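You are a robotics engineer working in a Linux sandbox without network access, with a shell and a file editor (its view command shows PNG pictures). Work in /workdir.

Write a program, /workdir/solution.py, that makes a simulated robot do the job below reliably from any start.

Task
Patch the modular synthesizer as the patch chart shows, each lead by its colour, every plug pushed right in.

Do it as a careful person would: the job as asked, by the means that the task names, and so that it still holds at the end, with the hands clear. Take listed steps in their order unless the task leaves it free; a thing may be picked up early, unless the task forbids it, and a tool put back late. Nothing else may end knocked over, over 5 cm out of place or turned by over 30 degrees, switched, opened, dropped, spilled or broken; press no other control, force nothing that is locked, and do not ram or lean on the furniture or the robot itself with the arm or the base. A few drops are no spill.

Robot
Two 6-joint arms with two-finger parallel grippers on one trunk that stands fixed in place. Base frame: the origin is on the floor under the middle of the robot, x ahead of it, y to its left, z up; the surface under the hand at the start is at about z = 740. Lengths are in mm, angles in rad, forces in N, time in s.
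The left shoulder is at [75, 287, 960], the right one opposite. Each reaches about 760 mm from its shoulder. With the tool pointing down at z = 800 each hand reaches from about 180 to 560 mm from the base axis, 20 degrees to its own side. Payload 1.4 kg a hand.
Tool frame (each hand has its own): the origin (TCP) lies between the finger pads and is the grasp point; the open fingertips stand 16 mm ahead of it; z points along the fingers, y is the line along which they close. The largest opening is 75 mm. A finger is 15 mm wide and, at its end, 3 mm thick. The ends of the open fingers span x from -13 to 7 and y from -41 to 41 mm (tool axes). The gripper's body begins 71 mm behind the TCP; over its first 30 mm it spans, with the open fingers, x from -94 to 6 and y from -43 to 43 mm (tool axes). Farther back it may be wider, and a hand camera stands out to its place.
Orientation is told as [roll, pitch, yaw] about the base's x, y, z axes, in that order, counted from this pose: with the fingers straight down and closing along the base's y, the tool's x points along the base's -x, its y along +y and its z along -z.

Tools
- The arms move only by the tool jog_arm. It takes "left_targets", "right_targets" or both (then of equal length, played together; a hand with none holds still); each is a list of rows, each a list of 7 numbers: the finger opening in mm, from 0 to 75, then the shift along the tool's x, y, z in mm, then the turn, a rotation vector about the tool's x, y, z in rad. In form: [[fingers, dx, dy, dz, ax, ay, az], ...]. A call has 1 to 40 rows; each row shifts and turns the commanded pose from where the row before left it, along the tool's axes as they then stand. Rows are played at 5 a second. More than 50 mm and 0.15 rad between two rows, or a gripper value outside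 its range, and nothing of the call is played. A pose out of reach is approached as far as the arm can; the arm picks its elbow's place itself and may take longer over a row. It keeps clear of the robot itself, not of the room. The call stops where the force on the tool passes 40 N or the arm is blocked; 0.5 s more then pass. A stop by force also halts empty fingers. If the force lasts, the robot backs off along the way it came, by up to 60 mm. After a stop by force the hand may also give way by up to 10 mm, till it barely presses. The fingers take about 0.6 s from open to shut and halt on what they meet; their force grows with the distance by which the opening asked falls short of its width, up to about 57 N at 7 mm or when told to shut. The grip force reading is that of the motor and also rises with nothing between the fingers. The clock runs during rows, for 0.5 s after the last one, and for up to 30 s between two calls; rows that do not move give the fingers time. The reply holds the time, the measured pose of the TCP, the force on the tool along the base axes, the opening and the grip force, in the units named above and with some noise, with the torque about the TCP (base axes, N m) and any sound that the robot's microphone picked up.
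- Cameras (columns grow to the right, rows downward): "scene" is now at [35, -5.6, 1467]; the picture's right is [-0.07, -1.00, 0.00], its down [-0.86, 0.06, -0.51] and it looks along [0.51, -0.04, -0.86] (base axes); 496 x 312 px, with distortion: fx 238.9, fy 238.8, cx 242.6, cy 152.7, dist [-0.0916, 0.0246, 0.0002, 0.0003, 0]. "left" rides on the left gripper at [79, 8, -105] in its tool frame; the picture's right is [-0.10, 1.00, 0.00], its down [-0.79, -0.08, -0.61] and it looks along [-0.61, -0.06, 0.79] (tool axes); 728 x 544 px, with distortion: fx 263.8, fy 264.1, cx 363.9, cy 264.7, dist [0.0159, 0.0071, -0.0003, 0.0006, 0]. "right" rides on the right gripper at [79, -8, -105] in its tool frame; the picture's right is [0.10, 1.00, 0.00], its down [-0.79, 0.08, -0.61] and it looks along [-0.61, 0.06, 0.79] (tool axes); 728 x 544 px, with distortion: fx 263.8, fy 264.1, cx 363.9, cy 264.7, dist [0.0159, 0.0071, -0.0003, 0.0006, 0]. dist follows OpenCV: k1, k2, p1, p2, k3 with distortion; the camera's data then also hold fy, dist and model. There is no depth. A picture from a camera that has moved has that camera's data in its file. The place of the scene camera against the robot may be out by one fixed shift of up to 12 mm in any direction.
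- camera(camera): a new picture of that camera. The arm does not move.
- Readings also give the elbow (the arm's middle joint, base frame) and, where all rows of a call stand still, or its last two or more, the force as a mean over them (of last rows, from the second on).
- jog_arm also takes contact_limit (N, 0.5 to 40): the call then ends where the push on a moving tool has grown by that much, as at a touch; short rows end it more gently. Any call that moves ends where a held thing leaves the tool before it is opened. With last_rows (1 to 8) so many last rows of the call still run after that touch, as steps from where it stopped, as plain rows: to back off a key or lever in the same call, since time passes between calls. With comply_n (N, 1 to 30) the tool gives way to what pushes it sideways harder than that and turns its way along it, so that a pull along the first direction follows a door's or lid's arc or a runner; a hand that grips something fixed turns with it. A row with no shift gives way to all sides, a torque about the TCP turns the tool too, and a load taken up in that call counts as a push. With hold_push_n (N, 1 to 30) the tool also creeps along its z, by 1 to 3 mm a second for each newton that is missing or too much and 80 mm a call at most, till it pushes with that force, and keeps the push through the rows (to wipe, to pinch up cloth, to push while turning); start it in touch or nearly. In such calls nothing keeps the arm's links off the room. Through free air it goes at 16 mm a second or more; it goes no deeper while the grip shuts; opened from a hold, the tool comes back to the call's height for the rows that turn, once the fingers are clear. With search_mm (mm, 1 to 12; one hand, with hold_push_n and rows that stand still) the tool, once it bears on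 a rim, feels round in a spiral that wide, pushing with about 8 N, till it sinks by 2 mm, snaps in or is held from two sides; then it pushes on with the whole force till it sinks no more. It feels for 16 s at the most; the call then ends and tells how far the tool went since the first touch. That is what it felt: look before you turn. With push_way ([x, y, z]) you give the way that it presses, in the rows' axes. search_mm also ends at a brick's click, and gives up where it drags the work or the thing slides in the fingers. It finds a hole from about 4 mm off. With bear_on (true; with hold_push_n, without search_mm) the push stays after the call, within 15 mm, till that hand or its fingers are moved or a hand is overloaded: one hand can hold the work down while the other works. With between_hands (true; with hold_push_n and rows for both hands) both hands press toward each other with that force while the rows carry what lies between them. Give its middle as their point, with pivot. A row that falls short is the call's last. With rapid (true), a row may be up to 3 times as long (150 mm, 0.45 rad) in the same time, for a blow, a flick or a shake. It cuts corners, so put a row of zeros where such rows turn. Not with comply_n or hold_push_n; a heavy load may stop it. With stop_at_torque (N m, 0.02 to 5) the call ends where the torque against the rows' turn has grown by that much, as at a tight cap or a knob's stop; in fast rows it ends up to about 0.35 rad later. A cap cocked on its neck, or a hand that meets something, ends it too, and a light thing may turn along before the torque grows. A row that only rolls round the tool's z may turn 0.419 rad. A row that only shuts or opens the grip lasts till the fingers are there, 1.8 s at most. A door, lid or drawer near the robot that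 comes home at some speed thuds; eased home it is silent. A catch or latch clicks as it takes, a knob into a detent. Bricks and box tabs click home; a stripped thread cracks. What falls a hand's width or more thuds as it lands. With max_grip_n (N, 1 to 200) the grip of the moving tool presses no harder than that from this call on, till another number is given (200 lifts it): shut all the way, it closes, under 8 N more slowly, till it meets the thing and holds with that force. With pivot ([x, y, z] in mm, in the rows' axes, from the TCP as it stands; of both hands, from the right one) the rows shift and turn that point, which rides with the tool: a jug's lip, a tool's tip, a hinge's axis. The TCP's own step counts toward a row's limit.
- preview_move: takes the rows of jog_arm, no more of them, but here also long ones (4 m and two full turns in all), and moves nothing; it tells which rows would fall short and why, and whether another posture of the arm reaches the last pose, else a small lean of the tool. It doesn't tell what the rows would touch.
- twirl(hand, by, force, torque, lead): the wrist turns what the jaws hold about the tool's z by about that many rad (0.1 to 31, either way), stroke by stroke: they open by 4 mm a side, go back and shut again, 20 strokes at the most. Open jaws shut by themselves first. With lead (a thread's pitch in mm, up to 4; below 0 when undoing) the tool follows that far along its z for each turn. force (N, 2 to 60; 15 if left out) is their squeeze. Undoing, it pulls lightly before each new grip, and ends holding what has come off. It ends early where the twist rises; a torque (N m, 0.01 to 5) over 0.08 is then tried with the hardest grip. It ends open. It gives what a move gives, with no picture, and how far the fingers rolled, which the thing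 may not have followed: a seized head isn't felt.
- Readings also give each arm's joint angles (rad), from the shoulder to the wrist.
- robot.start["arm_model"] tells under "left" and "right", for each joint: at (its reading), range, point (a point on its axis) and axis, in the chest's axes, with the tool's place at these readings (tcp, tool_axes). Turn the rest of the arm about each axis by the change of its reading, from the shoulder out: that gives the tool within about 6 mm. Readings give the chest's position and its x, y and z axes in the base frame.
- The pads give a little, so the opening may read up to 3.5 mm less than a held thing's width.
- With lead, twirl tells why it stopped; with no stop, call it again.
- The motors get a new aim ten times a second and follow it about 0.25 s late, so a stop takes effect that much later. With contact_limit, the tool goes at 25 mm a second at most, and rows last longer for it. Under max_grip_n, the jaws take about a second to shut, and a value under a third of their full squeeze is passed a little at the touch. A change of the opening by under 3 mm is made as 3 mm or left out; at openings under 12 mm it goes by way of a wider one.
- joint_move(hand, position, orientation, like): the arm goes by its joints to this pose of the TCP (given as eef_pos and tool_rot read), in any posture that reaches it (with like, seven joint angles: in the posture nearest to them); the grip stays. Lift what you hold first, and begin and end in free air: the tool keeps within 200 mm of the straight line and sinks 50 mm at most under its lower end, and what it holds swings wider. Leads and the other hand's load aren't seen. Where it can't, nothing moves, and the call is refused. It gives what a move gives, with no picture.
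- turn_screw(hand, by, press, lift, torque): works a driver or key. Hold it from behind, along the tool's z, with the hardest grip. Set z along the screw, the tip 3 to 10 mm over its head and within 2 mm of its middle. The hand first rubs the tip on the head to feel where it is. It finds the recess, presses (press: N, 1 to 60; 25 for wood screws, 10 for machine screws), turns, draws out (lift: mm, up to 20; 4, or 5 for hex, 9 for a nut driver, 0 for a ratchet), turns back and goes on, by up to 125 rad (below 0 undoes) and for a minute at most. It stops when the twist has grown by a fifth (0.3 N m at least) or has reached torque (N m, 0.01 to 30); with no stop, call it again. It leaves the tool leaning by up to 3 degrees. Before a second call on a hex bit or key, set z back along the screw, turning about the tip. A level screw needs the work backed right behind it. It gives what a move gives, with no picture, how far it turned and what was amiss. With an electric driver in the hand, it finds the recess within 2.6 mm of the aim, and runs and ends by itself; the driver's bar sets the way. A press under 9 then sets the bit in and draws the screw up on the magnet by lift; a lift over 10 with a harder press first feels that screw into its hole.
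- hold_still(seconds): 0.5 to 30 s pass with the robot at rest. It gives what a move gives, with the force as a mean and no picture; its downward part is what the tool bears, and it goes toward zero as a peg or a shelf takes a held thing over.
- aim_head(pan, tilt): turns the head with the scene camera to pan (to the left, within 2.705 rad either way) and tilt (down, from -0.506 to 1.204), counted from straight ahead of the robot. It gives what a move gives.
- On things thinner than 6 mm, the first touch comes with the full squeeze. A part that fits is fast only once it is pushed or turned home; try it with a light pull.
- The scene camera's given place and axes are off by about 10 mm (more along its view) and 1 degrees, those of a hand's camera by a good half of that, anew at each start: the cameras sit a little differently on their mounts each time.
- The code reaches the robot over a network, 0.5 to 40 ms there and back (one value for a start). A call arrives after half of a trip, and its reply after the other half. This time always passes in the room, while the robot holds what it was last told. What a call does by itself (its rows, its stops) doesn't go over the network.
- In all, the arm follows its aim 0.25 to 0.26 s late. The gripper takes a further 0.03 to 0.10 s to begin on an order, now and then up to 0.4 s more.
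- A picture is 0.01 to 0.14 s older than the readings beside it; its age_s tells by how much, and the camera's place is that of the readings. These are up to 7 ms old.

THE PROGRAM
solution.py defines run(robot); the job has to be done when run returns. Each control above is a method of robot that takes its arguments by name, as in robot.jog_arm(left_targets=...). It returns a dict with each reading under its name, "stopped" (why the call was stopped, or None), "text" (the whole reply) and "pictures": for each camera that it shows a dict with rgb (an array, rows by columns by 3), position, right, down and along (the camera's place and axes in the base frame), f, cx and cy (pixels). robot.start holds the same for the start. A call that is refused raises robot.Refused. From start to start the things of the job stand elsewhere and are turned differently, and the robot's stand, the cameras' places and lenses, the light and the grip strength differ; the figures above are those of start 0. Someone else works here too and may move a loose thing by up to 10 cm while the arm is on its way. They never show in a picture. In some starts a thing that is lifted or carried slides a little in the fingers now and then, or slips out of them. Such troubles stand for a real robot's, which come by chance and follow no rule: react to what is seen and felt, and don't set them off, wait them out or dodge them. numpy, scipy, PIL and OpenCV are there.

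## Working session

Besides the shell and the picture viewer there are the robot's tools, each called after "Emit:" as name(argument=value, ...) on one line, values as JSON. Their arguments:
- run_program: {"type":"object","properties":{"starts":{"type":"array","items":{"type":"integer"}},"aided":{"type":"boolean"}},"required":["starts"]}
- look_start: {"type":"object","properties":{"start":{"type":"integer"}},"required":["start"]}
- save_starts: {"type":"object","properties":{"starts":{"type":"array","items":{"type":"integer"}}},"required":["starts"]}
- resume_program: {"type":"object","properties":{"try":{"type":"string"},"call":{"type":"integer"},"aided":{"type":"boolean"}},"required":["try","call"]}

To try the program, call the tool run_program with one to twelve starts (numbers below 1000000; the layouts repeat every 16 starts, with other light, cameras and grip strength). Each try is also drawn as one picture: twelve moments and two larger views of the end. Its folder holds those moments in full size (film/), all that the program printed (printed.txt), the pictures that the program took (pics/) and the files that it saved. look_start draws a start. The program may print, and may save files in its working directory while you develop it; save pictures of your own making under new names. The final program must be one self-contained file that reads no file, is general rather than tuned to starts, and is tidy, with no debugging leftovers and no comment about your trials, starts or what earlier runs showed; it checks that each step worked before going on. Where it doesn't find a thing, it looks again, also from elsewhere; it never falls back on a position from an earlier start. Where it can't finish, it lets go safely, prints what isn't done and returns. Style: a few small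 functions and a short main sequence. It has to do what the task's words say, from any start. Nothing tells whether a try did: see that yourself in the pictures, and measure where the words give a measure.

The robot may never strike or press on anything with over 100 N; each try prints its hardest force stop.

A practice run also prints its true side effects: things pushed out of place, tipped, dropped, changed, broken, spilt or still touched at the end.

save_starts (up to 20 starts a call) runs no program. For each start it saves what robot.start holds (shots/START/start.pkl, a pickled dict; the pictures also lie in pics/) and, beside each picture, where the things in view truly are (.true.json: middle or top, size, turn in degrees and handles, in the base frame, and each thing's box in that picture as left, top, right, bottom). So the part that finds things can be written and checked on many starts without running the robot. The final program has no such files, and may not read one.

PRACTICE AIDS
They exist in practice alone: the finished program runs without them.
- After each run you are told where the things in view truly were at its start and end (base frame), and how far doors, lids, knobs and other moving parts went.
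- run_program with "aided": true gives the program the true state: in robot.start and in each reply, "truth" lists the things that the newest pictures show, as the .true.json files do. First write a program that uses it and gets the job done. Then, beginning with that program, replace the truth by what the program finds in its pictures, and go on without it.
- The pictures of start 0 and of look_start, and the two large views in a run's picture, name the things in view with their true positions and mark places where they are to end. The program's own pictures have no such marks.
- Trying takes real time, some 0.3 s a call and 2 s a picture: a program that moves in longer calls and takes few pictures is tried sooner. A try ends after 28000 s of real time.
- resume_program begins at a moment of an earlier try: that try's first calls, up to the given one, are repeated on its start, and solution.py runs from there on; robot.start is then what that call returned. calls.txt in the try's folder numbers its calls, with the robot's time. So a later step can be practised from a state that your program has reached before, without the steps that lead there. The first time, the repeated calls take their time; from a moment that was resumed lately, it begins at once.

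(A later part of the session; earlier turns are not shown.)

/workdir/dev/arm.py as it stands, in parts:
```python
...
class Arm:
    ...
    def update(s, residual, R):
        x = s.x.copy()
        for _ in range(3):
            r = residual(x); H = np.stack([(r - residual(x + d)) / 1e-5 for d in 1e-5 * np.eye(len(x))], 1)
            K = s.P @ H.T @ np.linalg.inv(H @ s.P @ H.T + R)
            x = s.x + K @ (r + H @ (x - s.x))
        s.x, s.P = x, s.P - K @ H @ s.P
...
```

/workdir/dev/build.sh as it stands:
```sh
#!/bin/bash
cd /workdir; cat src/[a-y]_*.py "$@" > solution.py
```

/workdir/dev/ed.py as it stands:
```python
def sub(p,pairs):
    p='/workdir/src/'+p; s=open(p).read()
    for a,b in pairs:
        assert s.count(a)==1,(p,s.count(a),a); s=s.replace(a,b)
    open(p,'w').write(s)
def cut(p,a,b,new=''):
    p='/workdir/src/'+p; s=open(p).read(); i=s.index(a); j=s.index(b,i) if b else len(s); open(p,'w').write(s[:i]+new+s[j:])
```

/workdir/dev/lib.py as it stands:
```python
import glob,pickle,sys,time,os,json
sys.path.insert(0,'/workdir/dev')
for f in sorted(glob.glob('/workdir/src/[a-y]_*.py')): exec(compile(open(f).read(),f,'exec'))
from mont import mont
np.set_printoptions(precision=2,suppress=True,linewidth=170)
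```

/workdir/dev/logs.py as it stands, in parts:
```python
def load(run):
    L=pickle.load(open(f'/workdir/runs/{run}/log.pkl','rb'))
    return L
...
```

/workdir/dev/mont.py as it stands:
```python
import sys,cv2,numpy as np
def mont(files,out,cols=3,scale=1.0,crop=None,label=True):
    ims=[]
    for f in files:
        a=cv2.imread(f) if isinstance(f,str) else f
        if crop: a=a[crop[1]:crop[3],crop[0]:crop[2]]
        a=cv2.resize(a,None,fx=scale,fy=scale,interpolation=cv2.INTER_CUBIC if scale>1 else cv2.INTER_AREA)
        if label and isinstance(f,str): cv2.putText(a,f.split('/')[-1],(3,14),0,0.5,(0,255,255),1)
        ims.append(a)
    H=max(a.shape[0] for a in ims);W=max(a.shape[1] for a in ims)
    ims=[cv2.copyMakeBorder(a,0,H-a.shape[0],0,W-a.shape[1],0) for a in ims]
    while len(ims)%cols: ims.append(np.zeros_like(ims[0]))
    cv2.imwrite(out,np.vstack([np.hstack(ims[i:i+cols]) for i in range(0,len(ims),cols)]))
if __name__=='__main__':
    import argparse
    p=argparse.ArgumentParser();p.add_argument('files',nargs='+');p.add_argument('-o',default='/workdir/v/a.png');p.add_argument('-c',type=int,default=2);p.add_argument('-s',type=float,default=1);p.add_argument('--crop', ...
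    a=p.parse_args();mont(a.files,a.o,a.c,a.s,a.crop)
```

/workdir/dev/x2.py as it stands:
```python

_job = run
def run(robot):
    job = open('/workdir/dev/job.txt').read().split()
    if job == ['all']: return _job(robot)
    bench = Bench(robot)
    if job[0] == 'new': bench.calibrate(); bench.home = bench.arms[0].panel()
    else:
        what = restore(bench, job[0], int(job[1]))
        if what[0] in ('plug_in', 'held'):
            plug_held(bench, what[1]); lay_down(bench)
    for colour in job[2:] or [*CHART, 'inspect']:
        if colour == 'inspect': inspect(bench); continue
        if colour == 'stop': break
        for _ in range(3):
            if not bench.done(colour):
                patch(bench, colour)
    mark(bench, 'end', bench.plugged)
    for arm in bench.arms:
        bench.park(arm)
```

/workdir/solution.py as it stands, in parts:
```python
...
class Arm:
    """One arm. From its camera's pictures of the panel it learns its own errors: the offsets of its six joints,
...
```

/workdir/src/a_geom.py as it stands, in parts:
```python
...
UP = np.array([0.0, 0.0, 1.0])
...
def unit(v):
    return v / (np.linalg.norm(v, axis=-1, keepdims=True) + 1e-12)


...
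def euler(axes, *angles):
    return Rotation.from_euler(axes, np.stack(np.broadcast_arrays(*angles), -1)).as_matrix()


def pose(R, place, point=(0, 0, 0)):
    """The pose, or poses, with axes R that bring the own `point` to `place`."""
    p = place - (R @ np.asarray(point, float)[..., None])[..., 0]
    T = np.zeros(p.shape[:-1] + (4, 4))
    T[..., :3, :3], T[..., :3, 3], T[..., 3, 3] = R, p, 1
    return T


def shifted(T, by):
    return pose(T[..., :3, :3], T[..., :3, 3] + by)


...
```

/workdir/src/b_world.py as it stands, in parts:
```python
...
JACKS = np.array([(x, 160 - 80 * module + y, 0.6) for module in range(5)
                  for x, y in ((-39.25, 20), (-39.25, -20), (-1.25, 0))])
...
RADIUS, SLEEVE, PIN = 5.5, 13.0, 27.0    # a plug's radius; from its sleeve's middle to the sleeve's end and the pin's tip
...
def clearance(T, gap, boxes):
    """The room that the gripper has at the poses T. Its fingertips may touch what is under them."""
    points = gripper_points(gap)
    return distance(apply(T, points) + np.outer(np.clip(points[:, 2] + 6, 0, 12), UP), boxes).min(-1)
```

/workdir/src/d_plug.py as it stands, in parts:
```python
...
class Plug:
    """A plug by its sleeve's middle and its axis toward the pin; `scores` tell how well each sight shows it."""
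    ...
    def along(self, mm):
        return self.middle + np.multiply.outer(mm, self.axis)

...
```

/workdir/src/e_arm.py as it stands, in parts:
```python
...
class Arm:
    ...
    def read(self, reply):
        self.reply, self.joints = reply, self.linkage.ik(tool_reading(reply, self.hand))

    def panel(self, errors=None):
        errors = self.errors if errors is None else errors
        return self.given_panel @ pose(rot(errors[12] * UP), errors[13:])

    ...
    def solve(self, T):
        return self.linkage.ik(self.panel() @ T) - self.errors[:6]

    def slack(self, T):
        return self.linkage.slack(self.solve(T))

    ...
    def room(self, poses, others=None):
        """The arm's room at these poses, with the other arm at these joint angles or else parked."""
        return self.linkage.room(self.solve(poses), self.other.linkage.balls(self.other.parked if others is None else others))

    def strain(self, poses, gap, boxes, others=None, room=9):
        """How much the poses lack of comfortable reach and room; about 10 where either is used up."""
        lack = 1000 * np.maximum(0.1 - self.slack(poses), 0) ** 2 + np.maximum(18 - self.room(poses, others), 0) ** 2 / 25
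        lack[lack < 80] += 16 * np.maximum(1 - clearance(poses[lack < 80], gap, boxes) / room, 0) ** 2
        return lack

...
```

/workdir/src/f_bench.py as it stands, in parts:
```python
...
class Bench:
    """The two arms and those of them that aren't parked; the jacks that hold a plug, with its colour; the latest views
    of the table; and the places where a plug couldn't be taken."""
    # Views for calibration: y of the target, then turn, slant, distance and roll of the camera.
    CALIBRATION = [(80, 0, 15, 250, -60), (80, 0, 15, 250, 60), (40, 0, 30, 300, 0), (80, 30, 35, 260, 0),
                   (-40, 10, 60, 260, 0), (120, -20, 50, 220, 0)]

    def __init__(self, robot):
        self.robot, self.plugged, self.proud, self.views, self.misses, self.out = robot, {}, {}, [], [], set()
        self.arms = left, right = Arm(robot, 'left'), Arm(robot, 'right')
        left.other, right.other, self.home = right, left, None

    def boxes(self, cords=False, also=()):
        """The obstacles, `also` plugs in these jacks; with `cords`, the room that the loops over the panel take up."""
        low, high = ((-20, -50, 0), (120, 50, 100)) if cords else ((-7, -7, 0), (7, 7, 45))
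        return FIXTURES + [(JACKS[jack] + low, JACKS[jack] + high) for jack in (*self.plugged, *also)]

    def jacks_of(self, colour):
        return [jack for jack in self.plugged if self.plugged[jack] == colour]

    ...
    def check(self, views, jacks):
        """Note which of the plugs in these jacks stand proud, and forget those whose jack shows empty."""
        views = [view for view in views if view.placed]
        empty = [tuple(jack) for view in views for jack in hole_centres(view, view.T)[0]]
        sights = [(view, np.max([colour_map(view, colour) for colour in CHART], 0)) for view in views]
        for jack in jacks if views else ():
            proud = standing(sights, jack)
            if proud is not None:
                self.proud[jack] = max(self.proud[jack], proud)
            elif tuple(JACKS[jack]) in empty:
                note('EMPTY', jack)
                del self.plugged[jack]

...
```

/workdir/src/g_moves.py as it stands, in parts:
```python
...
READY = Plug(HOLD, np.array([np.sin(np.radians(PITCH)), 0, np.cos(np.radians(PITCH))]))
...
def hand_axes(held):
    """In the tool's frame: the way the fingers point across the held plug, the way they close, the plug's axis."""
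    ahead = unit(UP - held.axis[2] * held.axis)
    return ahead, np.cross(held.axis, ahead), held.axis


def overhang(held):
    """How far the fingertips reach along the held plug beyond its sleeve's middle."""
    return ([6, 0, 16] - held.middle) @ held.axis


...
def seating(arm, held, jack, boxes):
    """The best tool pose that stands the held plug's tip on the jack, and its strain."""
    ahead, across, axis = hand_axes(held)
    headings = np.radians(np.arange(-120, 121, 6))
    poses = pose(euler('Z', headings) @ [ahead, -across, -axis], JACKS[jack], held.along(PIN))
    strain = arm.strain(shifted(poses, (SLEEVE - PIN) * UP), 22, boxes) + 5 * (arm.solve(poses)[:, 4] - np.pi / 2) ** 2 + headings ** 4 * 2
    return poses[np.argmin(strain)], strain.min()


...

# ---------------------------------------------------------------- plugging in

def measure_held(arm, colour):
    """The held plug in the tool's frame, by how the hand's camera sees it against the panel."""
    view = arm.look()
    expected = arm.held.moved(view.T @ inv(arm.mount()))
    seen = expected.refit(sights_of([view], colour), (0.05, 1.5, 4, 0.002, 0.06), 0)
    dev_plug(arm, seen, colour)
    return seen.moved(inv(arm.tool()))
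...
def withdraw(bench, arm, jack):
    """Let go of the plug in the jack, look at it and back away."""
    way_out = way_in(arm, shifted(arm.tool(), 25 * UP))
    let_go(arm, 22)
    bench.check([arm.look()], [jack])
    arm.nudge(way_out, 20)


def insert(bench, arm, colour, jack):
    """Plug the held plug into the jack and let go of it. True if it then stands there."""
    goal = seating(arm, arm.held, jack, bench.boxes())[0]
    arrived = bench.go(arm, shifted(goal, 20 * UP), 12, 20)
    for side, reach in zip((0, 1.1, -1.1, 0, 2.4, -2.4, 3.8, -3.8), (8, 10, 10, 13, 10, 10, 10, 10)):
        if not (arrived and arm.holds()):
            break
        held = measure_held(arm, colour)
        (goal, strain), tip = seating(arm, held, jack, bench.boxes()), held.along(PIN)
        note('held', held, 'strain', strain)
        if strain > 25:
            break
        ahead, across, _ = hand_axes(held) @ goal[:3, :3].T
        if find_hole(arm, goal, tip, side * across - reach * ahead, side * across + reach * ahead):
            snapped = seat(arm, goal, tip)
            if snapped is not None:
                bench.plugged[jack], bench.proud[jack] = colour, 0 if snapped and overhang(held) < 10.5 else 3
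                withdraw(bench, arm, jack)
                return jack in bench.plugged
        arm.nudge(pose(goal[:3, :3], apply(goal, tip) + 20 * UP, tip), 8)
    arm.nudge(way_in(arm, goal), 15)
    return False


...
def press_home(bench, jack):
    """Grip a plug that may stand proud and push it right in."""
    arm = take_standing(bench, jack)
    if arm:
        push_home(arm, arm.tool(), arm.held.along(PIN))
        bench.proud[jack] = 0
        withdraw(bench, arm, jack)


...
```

```bash
cd /workdir && awk -F'[][ ]' '$2>=345 && $2<=501' runs/046_start62/notes.txt | grep -v 'look#\|trail' | cut -c1-170; grep plan runs/046_start62/notes.txt; python3 dev/m41.py 046 | cut -c1-200 | head -50
```

```text
[345 1034s] down P([ 2.3 -0.6 9.3] [87 -1 50] [19 9 16 81]) gap 9.6
[345 1034s] ===== plug_in blue
[347 1047s] plan 12.9 [('left', 11), ('right', 12)]
[350 1058s]       true [ 0.8 -0.5  0.1] tilt 1 est 0
[350 1058s] held P([ 2.6 -0.4 9.4] [87 1 50] [81]) strain 0.8
[358 1076s]    ['heard: snap']
[358 1076s] push [ -0.9  -2.9 -14.1] -0.0
[361 1082s] standing? 11 [-0.2 -0.2 -0.4] [0.8]
[362 1086s] ===== second blue
[366 1105s]       true [-4.3 -0.2 -0.3] tilt 2 est 3
[366 1105s] held P([3.7 0.7 7.3] [86 -5 50] [71]) strain 0.0
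[376 1126s]       true [-4.5  0.4  0.2] tilt 5 est 1
[376 1126s] held P([5.4 1.7 8.4] [87 -4 50] [63]) strain 0.0
[386 1150s]    ['heard: snap']
[386 1150s] push [  2.9  -0.5 -16.4] 0.0
[390 1161s] standing? 12 [ 0.  -0.1  0.5] [0.8]
[391 1165s] ===== patch blue
[406 1218s] down P([ 5.2 -1.4 7.9] [87 0 49] []) gap 9.6
[407 1221s] pull 4 [ -0.2   0.  -12. ]
[408 1224s]    ['heard: pop']
[408 1224s] pull 7 [3.5 0.2 7.4]
[411 1231s]       true [-0.2  0.6  1. ] tilt 3 est 2
[411 1231s] held P([ 8.7 -2.3 9.1] [87 -3 50] [73]) strain 57.5
[415 1251s]       true [-2.5 -1.1  0.8] tilt 0 est 1
[415 1251s] held P([6.5 3. 8.6] [87 -2 50] [69]) strain 0.0
[425 1274s]    ['heard: snap']
[425 1274s] push [  0.3   1.9 -15.4] 0.0
[428 1284s] standing? 12 [0.  0.1 0.5] [0.8]
[429 1289s] ===== patch blue
[445 1344s] down P([ 3.9 -0.7 9. ] [87 0 50] []) gap 9.6
[446 1346s] pull 4 [  0.4  -0.3 -11.7]
[447 1349s]    ['heard: pop']
[447 1349s] pull 7 [2.  0.  5.5]
[450 1356s]       true [-0.2  0.8  0.2] tilt 3 est 3
[450 1356s] held P([ 8. -1.2 10.4] [86 -3 50] [79]) strain 37.2
[454 1376s]       true [-2.9  0.   0.4] tilt 0 est 2
[454 1376s] held P([5.2 2.8 9.8] [86 -4 51] [70]) strain 0.0
[463 1398s]    ['heard: snap']
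[463 1398s] push [  0.6   1.1 -14.8] 0.0
[466 1407s] standing? 12 [-0.  -0.3  0.5] [0.8]
[467 1412s] ===== patch blue
[482 1465s] down P([ 3.6 -1.  8.8] [87 0 49] []) gap 9.6
[483 1468s] pull 4 [ -0.3  -0.6 -11.9]
[484 1470s]    ['heard: pop']
[484 1470s] pull 7 [ 2.4 -0.9  4.5]
[487 1477s]       true [0.4 0.5 0.1] tilt 1 est 1
[487 1477s] held P([ 7.1 -1.1 9.9] [87 -1 49] [73]) strain 12.9
[496 1500s]    ['heard: snap']
[496 1500s] push [ -1.2  -0.4 -15.2] -0.0
[500 1512s] standing? 4 [-0.   0.   0.4] [0.6]
[501 1516s] ===== patch pink
[86 253s] plan 13.7 [('left', 5), ('right', 7)]
[224 667s] plan 12.6 [('left', 8), ('right', 7)]
[347 1047s] plan 12.9 [('left', 11), ('right', 12)]
[559 1717s] plan 12.8 [('left', 7), ('right', 12)]
[758 2349s] plan 1.4 [('right', 12), ('left', 10)]
046_start36
 [274 l head -24 q5 1.5 fit 119, 182, 2 true [-4.9 -0.3 -0.4] t5 lat [-0.3 0.3 0.6 -0.1 0.5 -0.7] z [-0.4 0.2 -0.2 0.1 -0. -0.7] end 8.0 
 [286 l head -24 q5 1.5 fit 127, 184, 0 true [-5.8 -0.3 0. ] t5 lat [-1.3 -0.7 -0.7 -1.3 -2.7 -1.4] z [-0.8 -0.5 -0.7 -0.6 -1.2 -2.9] end 7.8 OK
046_start39
 [287 r head 24 q5 1.6 fit 119, 178, 2 true [-1.7 -1. 0.3] t4 lat [-1.8 -1.2 -0.4 -0.5 -0.3 0.3] z [-2.2 -1.8 -1.9 -2. -2. -1.8] end 8.4 
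 [298 r head 24 q5 1.6 fit 120, 180, 2 true [-1.8 -1.1 0.4] t4 lat [-2. -1.3 -1.1 -1. -0.9 -0.6] z [-2.7 -2.3 -2.3 -2.2 -2.2 -2.4] end 10.1 
 [310 r head 24 q5 1.6 fit 123, 181, 2 true [-1.9 -1.3 0. ] t5 lat [-0.3 0.6 0.6 0.8 0.9 1.7] z [-2.4 -1.6 -2. -1.8 -2. -1.8] end 10.1 
 [322 r head 24 q5 1.6 fit 124, 181, 2 true [-1.3 -1.3 0.1] t4 lat [-1.7 -0.9 -0.2 -0.2 0.2 0.6] z [-2.7 -2.1 -2.2 -2. -2. -2. ] end 12.1 
 [330 r head 24 q5 1.6 fit 122, 181, 1 true [-1.7 -0.7 0.8] t4 lat [-2.5 -2.1 -2.3 -2.7] z [-2.4 -2.3 -2. -4.5] end -0.6 OK
046_start40
 [290 r head 30 q5 1.6 fit 122, 179, 5 true [-0.6 -0.4 0. ] t0 lat [-1. -1.1 -0.7 -0.2 0.7 -0.3] z [-0.4 -0.3 -0.1 -0.2 -0.2 -0.1] end 8.5 
 [300 r head 30 q5 1.6 fit 116, 181, 2 true [-0.6 -0.3 -0.2] t0 lat [-2.1 -1.9 -1.9 -0.8 -1.9 -0.7] z [-1.6 -1. -1.1 -1. -1.5 -1.2] end 9.1 
 [310 r head 30 q5 1.6 fit 115, 180, 3 true [-0.8 0.1 0.1] t0 lat [ 0.8 0.5 2.1 -0.7] z [-1.5 -1.3 -1.3 -3.6] end 0.0 OK
046_start43
 [496 r head 18 q5 1.6 fit 123, 184, 1 true [-2.4 -0.3 -0.1] t2 lat [-1.5 -1. -0.3 -0.4 -0.4 -0.7] z [-1.1 -1.1 -0.7 -0.8 -1.1 -0.9] end 8.0 
 [506 r head 17 q5 1.6 fit 110, 175, 2 true [-1.8 0.2 0.1] t2 lat [-2. -0.8 -0.2 0.5] z [-1.9 -1.2 -1.2 -3.3] end 0.9 OK
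046_start47 FAILED
 [378 l head -30 q5 1.4 fit 104, 135, 1 true [-6.6 0.6 -0.2] t7 lat [-0.8 -0.5 -0.8 -0.1 -0.3 0.2] z [-0.6 -0.2 -0.2 -0.2 -0.2 -0.2] end 8.5 
 [388 l head -30 q5 1.4 fit 103, 135, 1 true [-6.3 -0.1 -0.7] t9 lat [-1.2 0.4 -0.9 -1. -1.7 -2.3] z [-1. -0.8 -0.7 -0.8 -0.6 -0.3] end 9.3 
 [398 l head -30 q5 1.4 fit 104, 135, 1 true [-6.1 0.4 -0.2] t9 lat [-0.2 0.4 0.6 0.8 0.8 1.5] z [-1.3 -0.6 -0.9 -0.7 -0.7 -1.1] end 8.4 
 [408 l head -30 q5 1.4 fit 103, 136, 1 true [-6. 0.2 -0.3] t9 lat [ 0.4 0.9 -0.1 0.1 -0.6 -1.5] z [-1.4 -0.8 -0.8 -0.9 -0.8 -0.8] end 12.3 
 [418 l head -30 q5 1.4 fit 103, 135, 1 true [-6.4 0.7 -0.6] t10 lat [-1.8 -1.4 -1.6 -2.7 -2.7 -3.1] z [-1.1 -0.7 -0.8 -0.9 -0.9 -0.5] end 8.8 
 [428 l head -29 q5 1.4 fit 104, 136, 1 true [-7.1 0.1 -0.1] t10 lat [1.9 1.8 1.7 2.1 2.3 2.5] z [-1.4 -1.1 -0.9 -0.9 -0.9 -1.1] end 8.2 
 [438 l head -31 q5 1.4 fit 104, 136, 1 true [-6.8 0.3 -0.1] t10 lat [-2.6 -2.7 -3. -4.3 -4. -4.1] z [-1. -0.6 -0.6 -0.8 -0.6 -0.4] end 9.3 
 [448 l head -29 q5 1.4 fit 103, 136, 1 true [-7.2 -0. -0.2] t10 lat [3.1 3.6 3.4 3.1 3.5 3.4] z [-1.3 -1. -0.7 -0.9 -0.9 -1.1] end 8.2 
046_start47
 [587 r head 19 q5 1.5 fit 103, 173, 2 true [-3.9 -1. 0.5] t2 lat [-0.4 -1.4 0. 0.2 -0.3 -0.9] z [-1.7 -1.2 -1.1 -1.1 -1.1 -1. ] end 7.3 
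 [597 r head 18 q5 1.5 fit 102, 172, 3 true [-3.9 -1. 0.7] t1 lat [-1.9 -1.6 -1.2 -1.8 -0.9 -1. ] z [-2.2 -1.7 -1.5 -1.8 -1.6 -1.7] end 8.4 
 [609 r head 18 q5 1.5 fit 103, 172, 2 true [-3.9 -0.5 0.7] t1 lat [0.7 0.7 0.6 0.8 1.5 1.4] z [-1.8 -1.5 -1.5 -1.6 -2.9 -4.5] end 5.1 OK
046_start62
 [115 r head 5 q5 1.6 fit 135, 171, 0 true [-7.4 -0.2 -1.3] t3 lat [-0.1 0.3 -1. -0.3 0.1 -0.6] z [-1.5 -1. -1.6 -1.2 -1.4 -2.2] end 6.8 
 [125 r head 6 q5 1.6 fit 138, 173, 0 true [-8.9 -0.2 -1.5] t3 lat [ 0.2 -0.9 -1. -1. -1.5 -0.9] z [-2.9 -2.3 -2.2 -2.5 -2.6 -4.8] end 8.2 OK
046_start62
 [374 r head -6 q5 1.6 fit 97, 127, 2 true [-4.3 -0.7 -0.3] t2 lat [1.1 0.8 0.5 0.8 0.7 0.4] z [-2.4 -2.1 -1.8 -2. -1.9 -2.3] end 8.1 
 [385 r head -6 q5 1.6 fit 95, 130, 0 true [-4.5 -0.1 0.2] t5 lat [-0.2 -0.7 -0.9 -1. -0.7] z [-4.3 -4. -4. -3.9 -6.7] end 4.2 OK
046_start62
 [589 r head -6 q5 1.6 fit 93, 132, 1 true [-3.8 -1. 0.5] t1 lat [-1.7 -1.3 -0.6 -1.5 -0.4 -0.3] z [-2.9 -2.7 -2.7 -2.8 -2.6 -3. ] end 7.4 
 [600 r head -6 q5 1.6 fit 89, 131, 0 true [-4.6 -0.5 1.2] t2 lat [-0.7 -1.6 -1.6 -0.7 -1.2 -0.9] z [-4.7 -3.6 -4.6 -4.1 -4.6 -4.2] end 8.5 
 [609 r head -6 q5 1.6 fit 91, 137, 0 true [-4.1 -0.4 1.3] t2 lat [ 1. -0. 1.6 0.5 1.1] z [-4.7 -4.3 -4.4 -5.4 -6.8] end 2.7 OK
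```

```bash
cd /workdir && cat > dev/m54.py <<'EOF'
import glob,re,numpy as np,sys
np.set_printoptions(precision=1,suppress=True,linewidth=170)
R=[]
for f in sum((glob.glob(f'/workdir/runs/{r}_start*/notes.txt') for r in sys.argv[1:]),[]):
    n=0; last=None; second=False
    for l in open(f):
        if '=====' in l: n=0; second='second' in l
        if 'trail' in l: last=np.array([x.split() for x in re.findall(r'\[([-\d. ]+)\]',l)],float); n+=1
        if 'held P' in l: hand=l
        if ' push ' in l and last is not None:
            p=np.array(re.findall(r'\[([-\d. ]+)\]',l)[0].split(),float)
            if p[2]<-7: R.append((*last[-1],*p,n,second)); last=None; n=0
R=np.array(R); print(len(R))
for name,m in (('first',R[:,7]==0),('second',R[:,7]==1)):
    r=R[m]; print(name,len(r),'passes',np.bincount(r[:,6].astype(int)))
    for k,t in ((0,'along'),(1,'across'),(3,'along in'),(4,'across in')): print('  ',t,np.percentile(r[:,k],[0,1,5,25,50,75,95,99,100]))
EOF
python3 dev/m54.py 039 044 046
```

```text
298
first 160 passes [  0 146   9   3   2]
   along [-4.3 -3.4 -1.9  0.2  1.6  3.7  6.1  7.8  8.7]
   across [-2.5 -2.  -1.2 -0.4  0.1  0.5  1.2  1.9  2.2]
   along in [-4.7 -3.9 -2.4 -0.2  1.2  2.7  5.   5.9  7. ]
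   across in [-3.6 -3.3 -2.7 -1.6 -0.4  0.5  1.5  2.3  2.7]
second 138 passes [  0 126   6   3   2   1]
   along [-7.3 -5.7 -3.6 -0.9  1.3  3.1  5.9  8.2 10.6]
   across [-2.7 -2.  -1.3 -0.7  0.   0.5  1.1  1.3  1.3]
   along in [-8.6 -6.6 -4.1 -1.3  1.2  2.7  4.3  7.1  7.6]
   across in [-3.3 -3.3 -3.  -1.8 -0.9  0.9  2.2  3.   3.6]
```

```bash
cd /workdir && cat > dev/m55.py <<'EOF'
exec(open('/workdir/dev/lib.py').read()); exec(open('/workdir/dev/logs.py').read())
class R: start=pickle.load(open('/workdir/shots/0/start.pkl','rb'))
def note(*a): pass
def state(run,call):
    b=Bench(R); st=pickle.load(open(f'/workdir/runs/{run}/states.pkl','rb'))[call]
    b.plugged=st['plugged']; b.home=st['home']; b.proud=st['proud']
    for a,d in zip(b.arms,st['arms']): a.__dict__.update(d); a.held=a.held and Plug(*a.held)
    return b
if __name__=='__main__':
  b=state('046_start62',391); arm=b.arms[0]; del b.plugged[12]; print(b.plugged, arm.panel()[:3,3])
  for m,ax in (([8.7,-2.3,9.1],[87,-3,50]),([8,-1.2,10.4],[86,-3,50]),([7.1,-1.1,9.9],[87,-1,49]),([3,0,10],[87,0,50]),(READY.middle,READY.axis)):
    held=Plug(np.array(m,float),unit(np.array(ax,float))); ahead,across,axis=hand_axes(held); H=np.radians(np.arange(-120,121,6))
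    P=shifted(pose(euler('Z',H)@[ahead,-across,-axis],JACKS[4],held.along(PIN)),(SLEEVE-PIN)*UP)
    s=arm.strain(P,22,b.boxes())+5*(arm.solve(P)[:,4]-np.pi/2)**2+H**4*2
    print(m,'overhang',overhang(held).round(1))
    for i in np.argsort(s)[:3]: print('   head',round(np.degrees(H[i])),'strain',s[i].round(1),'slack',arm.slack(P[i]).round(2),'room',arm.room(P[i]).round(),'clear',clearance(P[i],22,b.boxes()).round(1),arm.solve(P[i]))
EOF
python3 dev/m55.py
```

```text
{5: 'red', 0: 'red', 8: 'yellow', 1: 'yellow', 11: 'blue'} [487.14 324.86 792.05]
[8.7, -2.3, 9.1] overhang 1.0
   head -12 strain 2.5 slack 0.11 room 60.0 clear 13.5 [-0.18  0.29  2.64 -0.65  0.87 -0.39]
   head -6 strain 3.2 slack 0.17 room 65.0 clear 14.9 [-0.21  0.3   2.58 -0.52  0.77 -0.52]
   head 0 strain 3.9 slack 0.25 room 70.0 clear 16.4 [-0.23  0.32  2.5  -0.35  0.69 -0.66]
[8, -1.2, 10.4] overhang 1.0
   head -12 strain 2.5 slack 0.11 room 62.0 clear 15.1 [-0.18  0.28  2.64 -0.64  0.87 -0.4 ]
   head -6 strain 3.2 slack 0.17 room 66.0 clear 16.4 [-0.21  0.3   2.58 -0.5   0.77 -0.53]
   head -18 strain 3.8 slack 0.06 room 58.0 clear 14.0 [-0.15  0.27  2.69 -0.75  0.98 -0.29]
[7.1, -1.1, 9.9] overhang 2.0
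   head -12 strain 2.6 slack 0.1 room 58.0 clear 15.4 [-0.18  0.3   2.65 -0.68  0.86 -0.41]
   head -6 strain 3.3 slack 0.16 room 63.0 clear 16.7 [-0.22  0.31  2.59 -0.54  0.76 -0.54]
   head 0 strain 4.0 slack 0.24 room 68.0 clear 18.2 [-0.24  0.33  2.51 -0.37  0.67 -0.69]
[3, 0, 10] overhang 5.6
   head -12 strain 2.5 slack 0.1 room 56.0 clear 17.6 [-0.19  0.31  2.65 -0.67  0.86 -0.44]
   head -6 strain 3.3 slack 0.16 room 61.0 clear 18.9 [-0.22  0.32  2.59 -0.53  0.76 -0.57]
   head 0 strain 4.0 slack 0.24 room 67.0 clear 19.0 [-0.24  0.34  2.51 -0.36  0.68 -0.71]
[-1.  0. 11.] overhang 8.6
   head -12 strain 2.7 slack 0.09 room 54.0 clear 16.0 [-0.2   0.31  2.66 -0.68  0.86 -0.44]
   head -6 strain 3.3 slack 0.16 room 59.0 clear 16.0 [-0.23  0.33  2.59 -0.54  0.76 -0.58]
   head 0 strain 4.0 slack 0.24 room 66.0 clear 16.0 [-0.25  0.35  2.51 -0.36  0.67 -0.73]
```

```bash
cd /workdir && awk -F'[][ ]' '$2>=391 && $2<=412' runs/046_start62/notes.txt | cut -c1-120; cat > /tmp/q.py <<'EOF'
__name__='x'; exec(open('/workdir/dev/m55.py').read())
b=state('046_start62',391); del b.plugged[12]
for arm in b.arms:
    print(arm.hand,[(j,round(seating(arm,READY,j,b.boxes())[1],1)) for j in range(15) if j not in b.plugged])
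EOF
python3 /tmp/q.py
```

```text
[391 1165s] ===== patch blue
[394 1177s]   look#67 l (172, 176, 6) [-0.1 -0.3  0.5 -0.7 -0.4 -1.2] 4 
[399 1197s]   look#68 r (118, 164, 0) [-0.1 -0.3 -0.   1.   0.9  0.5] 3 
[406 1218s] down P([ 5.2 -1.4 7.9] [87 0 49] []) gap 9.6
[407 1221s] pull 4 [ -0.2   0.  -12. ]
[408 1224s]    ['heard: pop']
[408 1224s] pull 7 [3.5 0.2 7.4]
[411 1231s]   look#69 r (132, 167, 0) [-0.2 -0.1 -0.5 -0.7 -3.2 -0.2] 13 
[411 1231s]       true [-0.2  0.6  1. ] tilt 3 est 2
[411 1231s] held P([ 8.7 -2.3 9.1] [87 -3 50] [73]) strain 57.5
left [(2, np.float64(20.4)), (3, np.float64(4.3)), (4, np.float64(2.7)), (6, np.float64(1.1)), (7, np.float64(0.9)), (9, np.float64(1.0)), (10, np.float64(1.1)), (12, np.float64(1.3)), (13, np.float64(1.4)), (14, np.float64(1.1))]
right [(2, np.float64(690.6)), (3, np.float64(157.1)), (4, np.float64(3.3)), (6, np.float64(0.0)), (7, np.float64(0.0)), (9, np.float64(0.0)), (10, np.float64(0.0)), (12, np.float64(0.0)), (13, np.float64(0.0)), (14, np.float64(315.1))]
```

```bash
cd /workdir && cat > /tmp/e.py <<'EOF'
exec(open('/workdir/dev/ed.py').read())
sub('g_moves.py',[
("""    strain = arm.strain(shifted(poses, (SLEEVE - PIN) * UP), 22, boxes) + 5 * (arm.solve(poses)[:, 4] - np.pi / 2) ** 2 + headings ** 4 * 2
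""","""    elbow, _, wrist = arm.solve(poses)[:, 2:5].T
    strain = arm.strain(shifted(poses, (SLEEVE - PIN) * UP), 22, boxes)
    strain += 12 * np.clip(0.9 - elbow, 0, 0.4) + 5 * (wrist - np.pi / 2) ** 2 + 2 * headings ** 4
"""),
("""    for side, reach in zip((0, 1.1, -1.1, 0, 2.4, -2.4, 3.8, -3.8), (8, 10, 10, 13, 10, 10, 10, 10)):
""","""    for side, start, end in STROKES:
"""),
("side * across - reach * ahead, side * across + reach * ahead)","side * across + start * ahead, side * across + end * ahead)"),
("""# ---------------------------------------------------------------- plugging in

""","""# ---------------------------------------------------------------- plugging in

# Strokes of the pin in search of the hole: how far to the side, and from where to where along the camera's line of sight.
STROKES = [(0, -7, 10), (1.1, -9, 12), (-1.1, -9, 12), (0, 2, 20), (2.4, -10, 13), (-2.4, -10, 13), (0, -18, 0),
           (3.8, -10, 13), (-3.8, -10, 13)]


"""),
("""        bench.proud[jack] = 0
        withdraw(""","""        bench.proud[jack] = 0
        bench.pressed.add(jack)
        withdraw(""")])
sub('f_bench.py',[
("""            if proud is not None:
                self.proud[jack] = max(self.proud[jack], proud)
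""","""            if proud is not None:
                self.proud[jack] = max(self.proud[jack], proud - 1.5 * (jack in self.pressed))
"""),
("""    \"\"\"The two arms and those of them that aren't parked; the jacks that hold a plug, with its colour; the latest views
    of the table; and the places where a plug couldn't be taken.\"\"\"
""","""    \"\"\"The two arms, and what is known of the synthesizer and the table.\"\"\"
"""),
("""        self.robot, self.plugged, self.proud, self.views, self.misses, self.out = robot, {}, {}, [], [], set()
        self.arms = left, right = Arm(robot, 'left'), Arm(robot, 'right')
        left.other, right.other, self.home = right, left, None
""","""        self.arms = left, right = Arm(robot, 'left'), Arm(robot, 'right')
        self.robot, left.other, right.other = robot, right, left
        self.out = set()        # the arms that aren't parked
        self.home = None        # the panel's first pose in the base frame
        self.plugged = {}       # for each jack that holds a plug, its colour
        self.proud = {}         # and by how much it seems to stand proud
        self.pressed = set()    # the jacks whose plug has had a second push
        self.views = []         # the latest views of the table
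        self.misses = []        # where a plug of the present lead couldn't be taken
""")])
EOF
python3 /tmp/e.py && dev/build.sh dev/x2.py dev/dbg.py && echo "046_start40 385 green stop" > dev/job.txt && sed -n 385,387p runs/046_start40/calls.txt | cut -c1-150; python3 -c "
import ast;ast.parse(open('/workdir/solution.py').read())"; python3 /tmp/q.py
```

```text
385 1124.4 s jog_arm
386 1129.5 s jog_arm
387 1129.5 s camera
left [(2, np.float64(20.4)), (3, np.float64(4.3)), (4, np.float64(2.7)), (6, np.float64(1.1)), (7, np.float64(0.9)), (9, np.float64(1.0)), (10, np.float64(1.1)), (12, np.float64(1.3)), (13, np.float64(1.4)), (14, np.float64(1.1))]
right [(2, np.float64(695.4)), (3, np.float64(161.9)), (4, np.float64(7.4)), (6, np.float64(2.5)), (7, np.float64(1.7)), (9, np.float64(1.3)), (10, np.float64(1.4)), (12, np.float64(1.8)), (13, np.float64(2.7)), (14, np.float64(319.9))]
```

Emit:
resume_program(try="046_start40", call=385, aided=true)

```text
start 40: the program ran to its end; ended at 1566 s after 133 calls; force stops 1, the hardest at 40 N; side effects: none; picture: runs/047_start40/film.png
truly, at the start (base frame, mm): red patch lead middle [402.0, -123.0, 743.0]; red plug middle [424.0, -218.0, 745.0], turned -179.0 degrees; red plug middle [382.0, -218.0, 745.0], turned -179.0 degrees; yellow patch lead middle [276.0, 141.0, 743.0]; yellow plug middle [274.0, 238.0, 745.0], turned -11.0 degrees; yellow plug middle [315.0, 230.0, 745.0], turned -11.0 degrees; blue patch lead middle [665.0, 36.0, 743.0]; blue plug middle [686.0, -59.0, 745.0], turned -180.0 degrees; green patch lead middle [294.0, 52.0, 744.0]; green plug middle [270.0, 145.0, 746.0], turned 1.0 degrees; green plug middle [313.0, 149.0, 745.0], turned 1.0 degrees; pink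 patch lead middle [349.0, -47.0, 743.0]; pink plug middle [351.0, -144.0, 745.0], turned 169.0 degrees; pink plug middle [310.0, -136.0, 745.0], turned 169.0 degrees; roller cap middle [310.0, 346.0, 746.0], turned -90.0 degrees; reel nut middle [375.0, 360.0, 748.0], turned -90.0 degrees
truly, at the end (base frame, mm): red patch lead middle [501.0, 95.0, 824.0]; yellow patch lead middle [525.0, 42.0, 884.0]; yellow plug middle [513.0, -29.0, 801.0], turned 51.0 degrees; blue patch lead middle [455.0, -39.0, 807.0]; blue plug middle [488.0, 37.0, 801.0], turned 30.0 degrees; blue plug middle [498.0, -108.0, 801.0], turned 82.0 degrees; green patch lead middle [467.0, -127.0, 826.0]; green plug middle [449.0, -159.0, 801.0], turned -178.0 degrees; green plug middle [457.0, -120.0, 801.0], turned -149.0 degrees; pink patch lead middle [517.0, -113.0, 869.0]; pink plug middle [482.0, -186.0, 801.0], turned 104.0 degrees; pink plug middle [472.0, -42.0, 801.0], turned 99.0 degrees; speed knob middle [308.0, 515.0, 748.0], turned -40.0 degrees; head cover middle [370.0, 560.0, 752.0], turned -96.0 degrees; reel platter middle [383.0, 450.0, 745.0], turned -90.0 degrees; reel nut middle [375.0, 360.0, 748.0], turned -90.0 degrees
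real s 494 cpu 70
```

```bash
cd /workdir && python3 dev/s.py 047 | cut -c1-400; grep -v 'look#\|trail' runs/047_start40/notes.txt | sed -n 12,32p | cut -c1-170
```

```text
047_start40 
 385 green: f- a- a- f- f- f- f- f- a- G2.1 <425H> 
 429 green: R(90,0,0) c77 g <446H> h- h84/84 o2 L c89 g <461I> sw h- h90/79 o3 R c89 g <483I> t3 ! p14 st <499II> t4 ! p15 st 
 516 end 1555s 10
[413 1205s] found P([-204.6 159.2 -44.5] [-24 97  0] [59]) P([-191.2 159.5 -44.5] [29 96 0] [58])
[415 1209s] again
[415 1209s] cord left P([-227.7  35.5 -44.5] [ 1 100  0] [100]) [90.  0.  0.] 0.0
[421 1242s] down P([ 2.3 -0.4 11.2] [100 -1  0] [100]) gap 2.1
[425 1260s] ===== held green
[429 1279s] ===== patch green
[433 1287s] found P([-255.8  91.9 -44.5] [-97 25  0] [94]) P([-185.2 143.5 -44.5] [ -3 100  0] [83])
[435 1291s] again P([-256.2  94.6 -46. ] [-98 19  6] [73 63])
[435 1291s] strain 0.0
[435 1291s] grasp right P([-256.2  94.6 -46. ] [-98 19  6] [73 63]) [90.  0.  0.]
[437 1300s] close P([-252.6  93.6 -44.6] [-97 24  0] [ 9 11 77])
[437 1300s]       true [-2.8  0.3  0.6] tilt 90 est 90
[443 1313s] down P([ 2.7 -1.6 12.4] [100  0  0] [ 9 11 77]) gap 9.3
[446 1329s] ===== held green
[450 1352s] hanging
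[452 1358s] hanging P([-112.9  72.2 135.2] [ 17 10 -98] [84 84])
[452 1358s] offers [   1.7    6.7  144.4    6.8  951.   320.4 2295.2 2682.4] 13.5
[452 1358s] grasp left P([-112.9  72.2 135.2] [ 17 10 -98] [84 84]) [  60. -120.    0.]
[454 1365s] close P([-113.  72.1 135.3] [ 17 11 -98] [25 25 89])
[454 1365s]       true [-0.4  0.4  0.1] tilt 12 est 11
[461 1385s] down P([ 3.7 -0.6 8.6] [87 0 49] [25 25 89]) gap 9.4
```

```bash
cd /workdir && echo all > dev/job.txt && cp solution.py dev/sol_048.py
```

```text
(no output)
```

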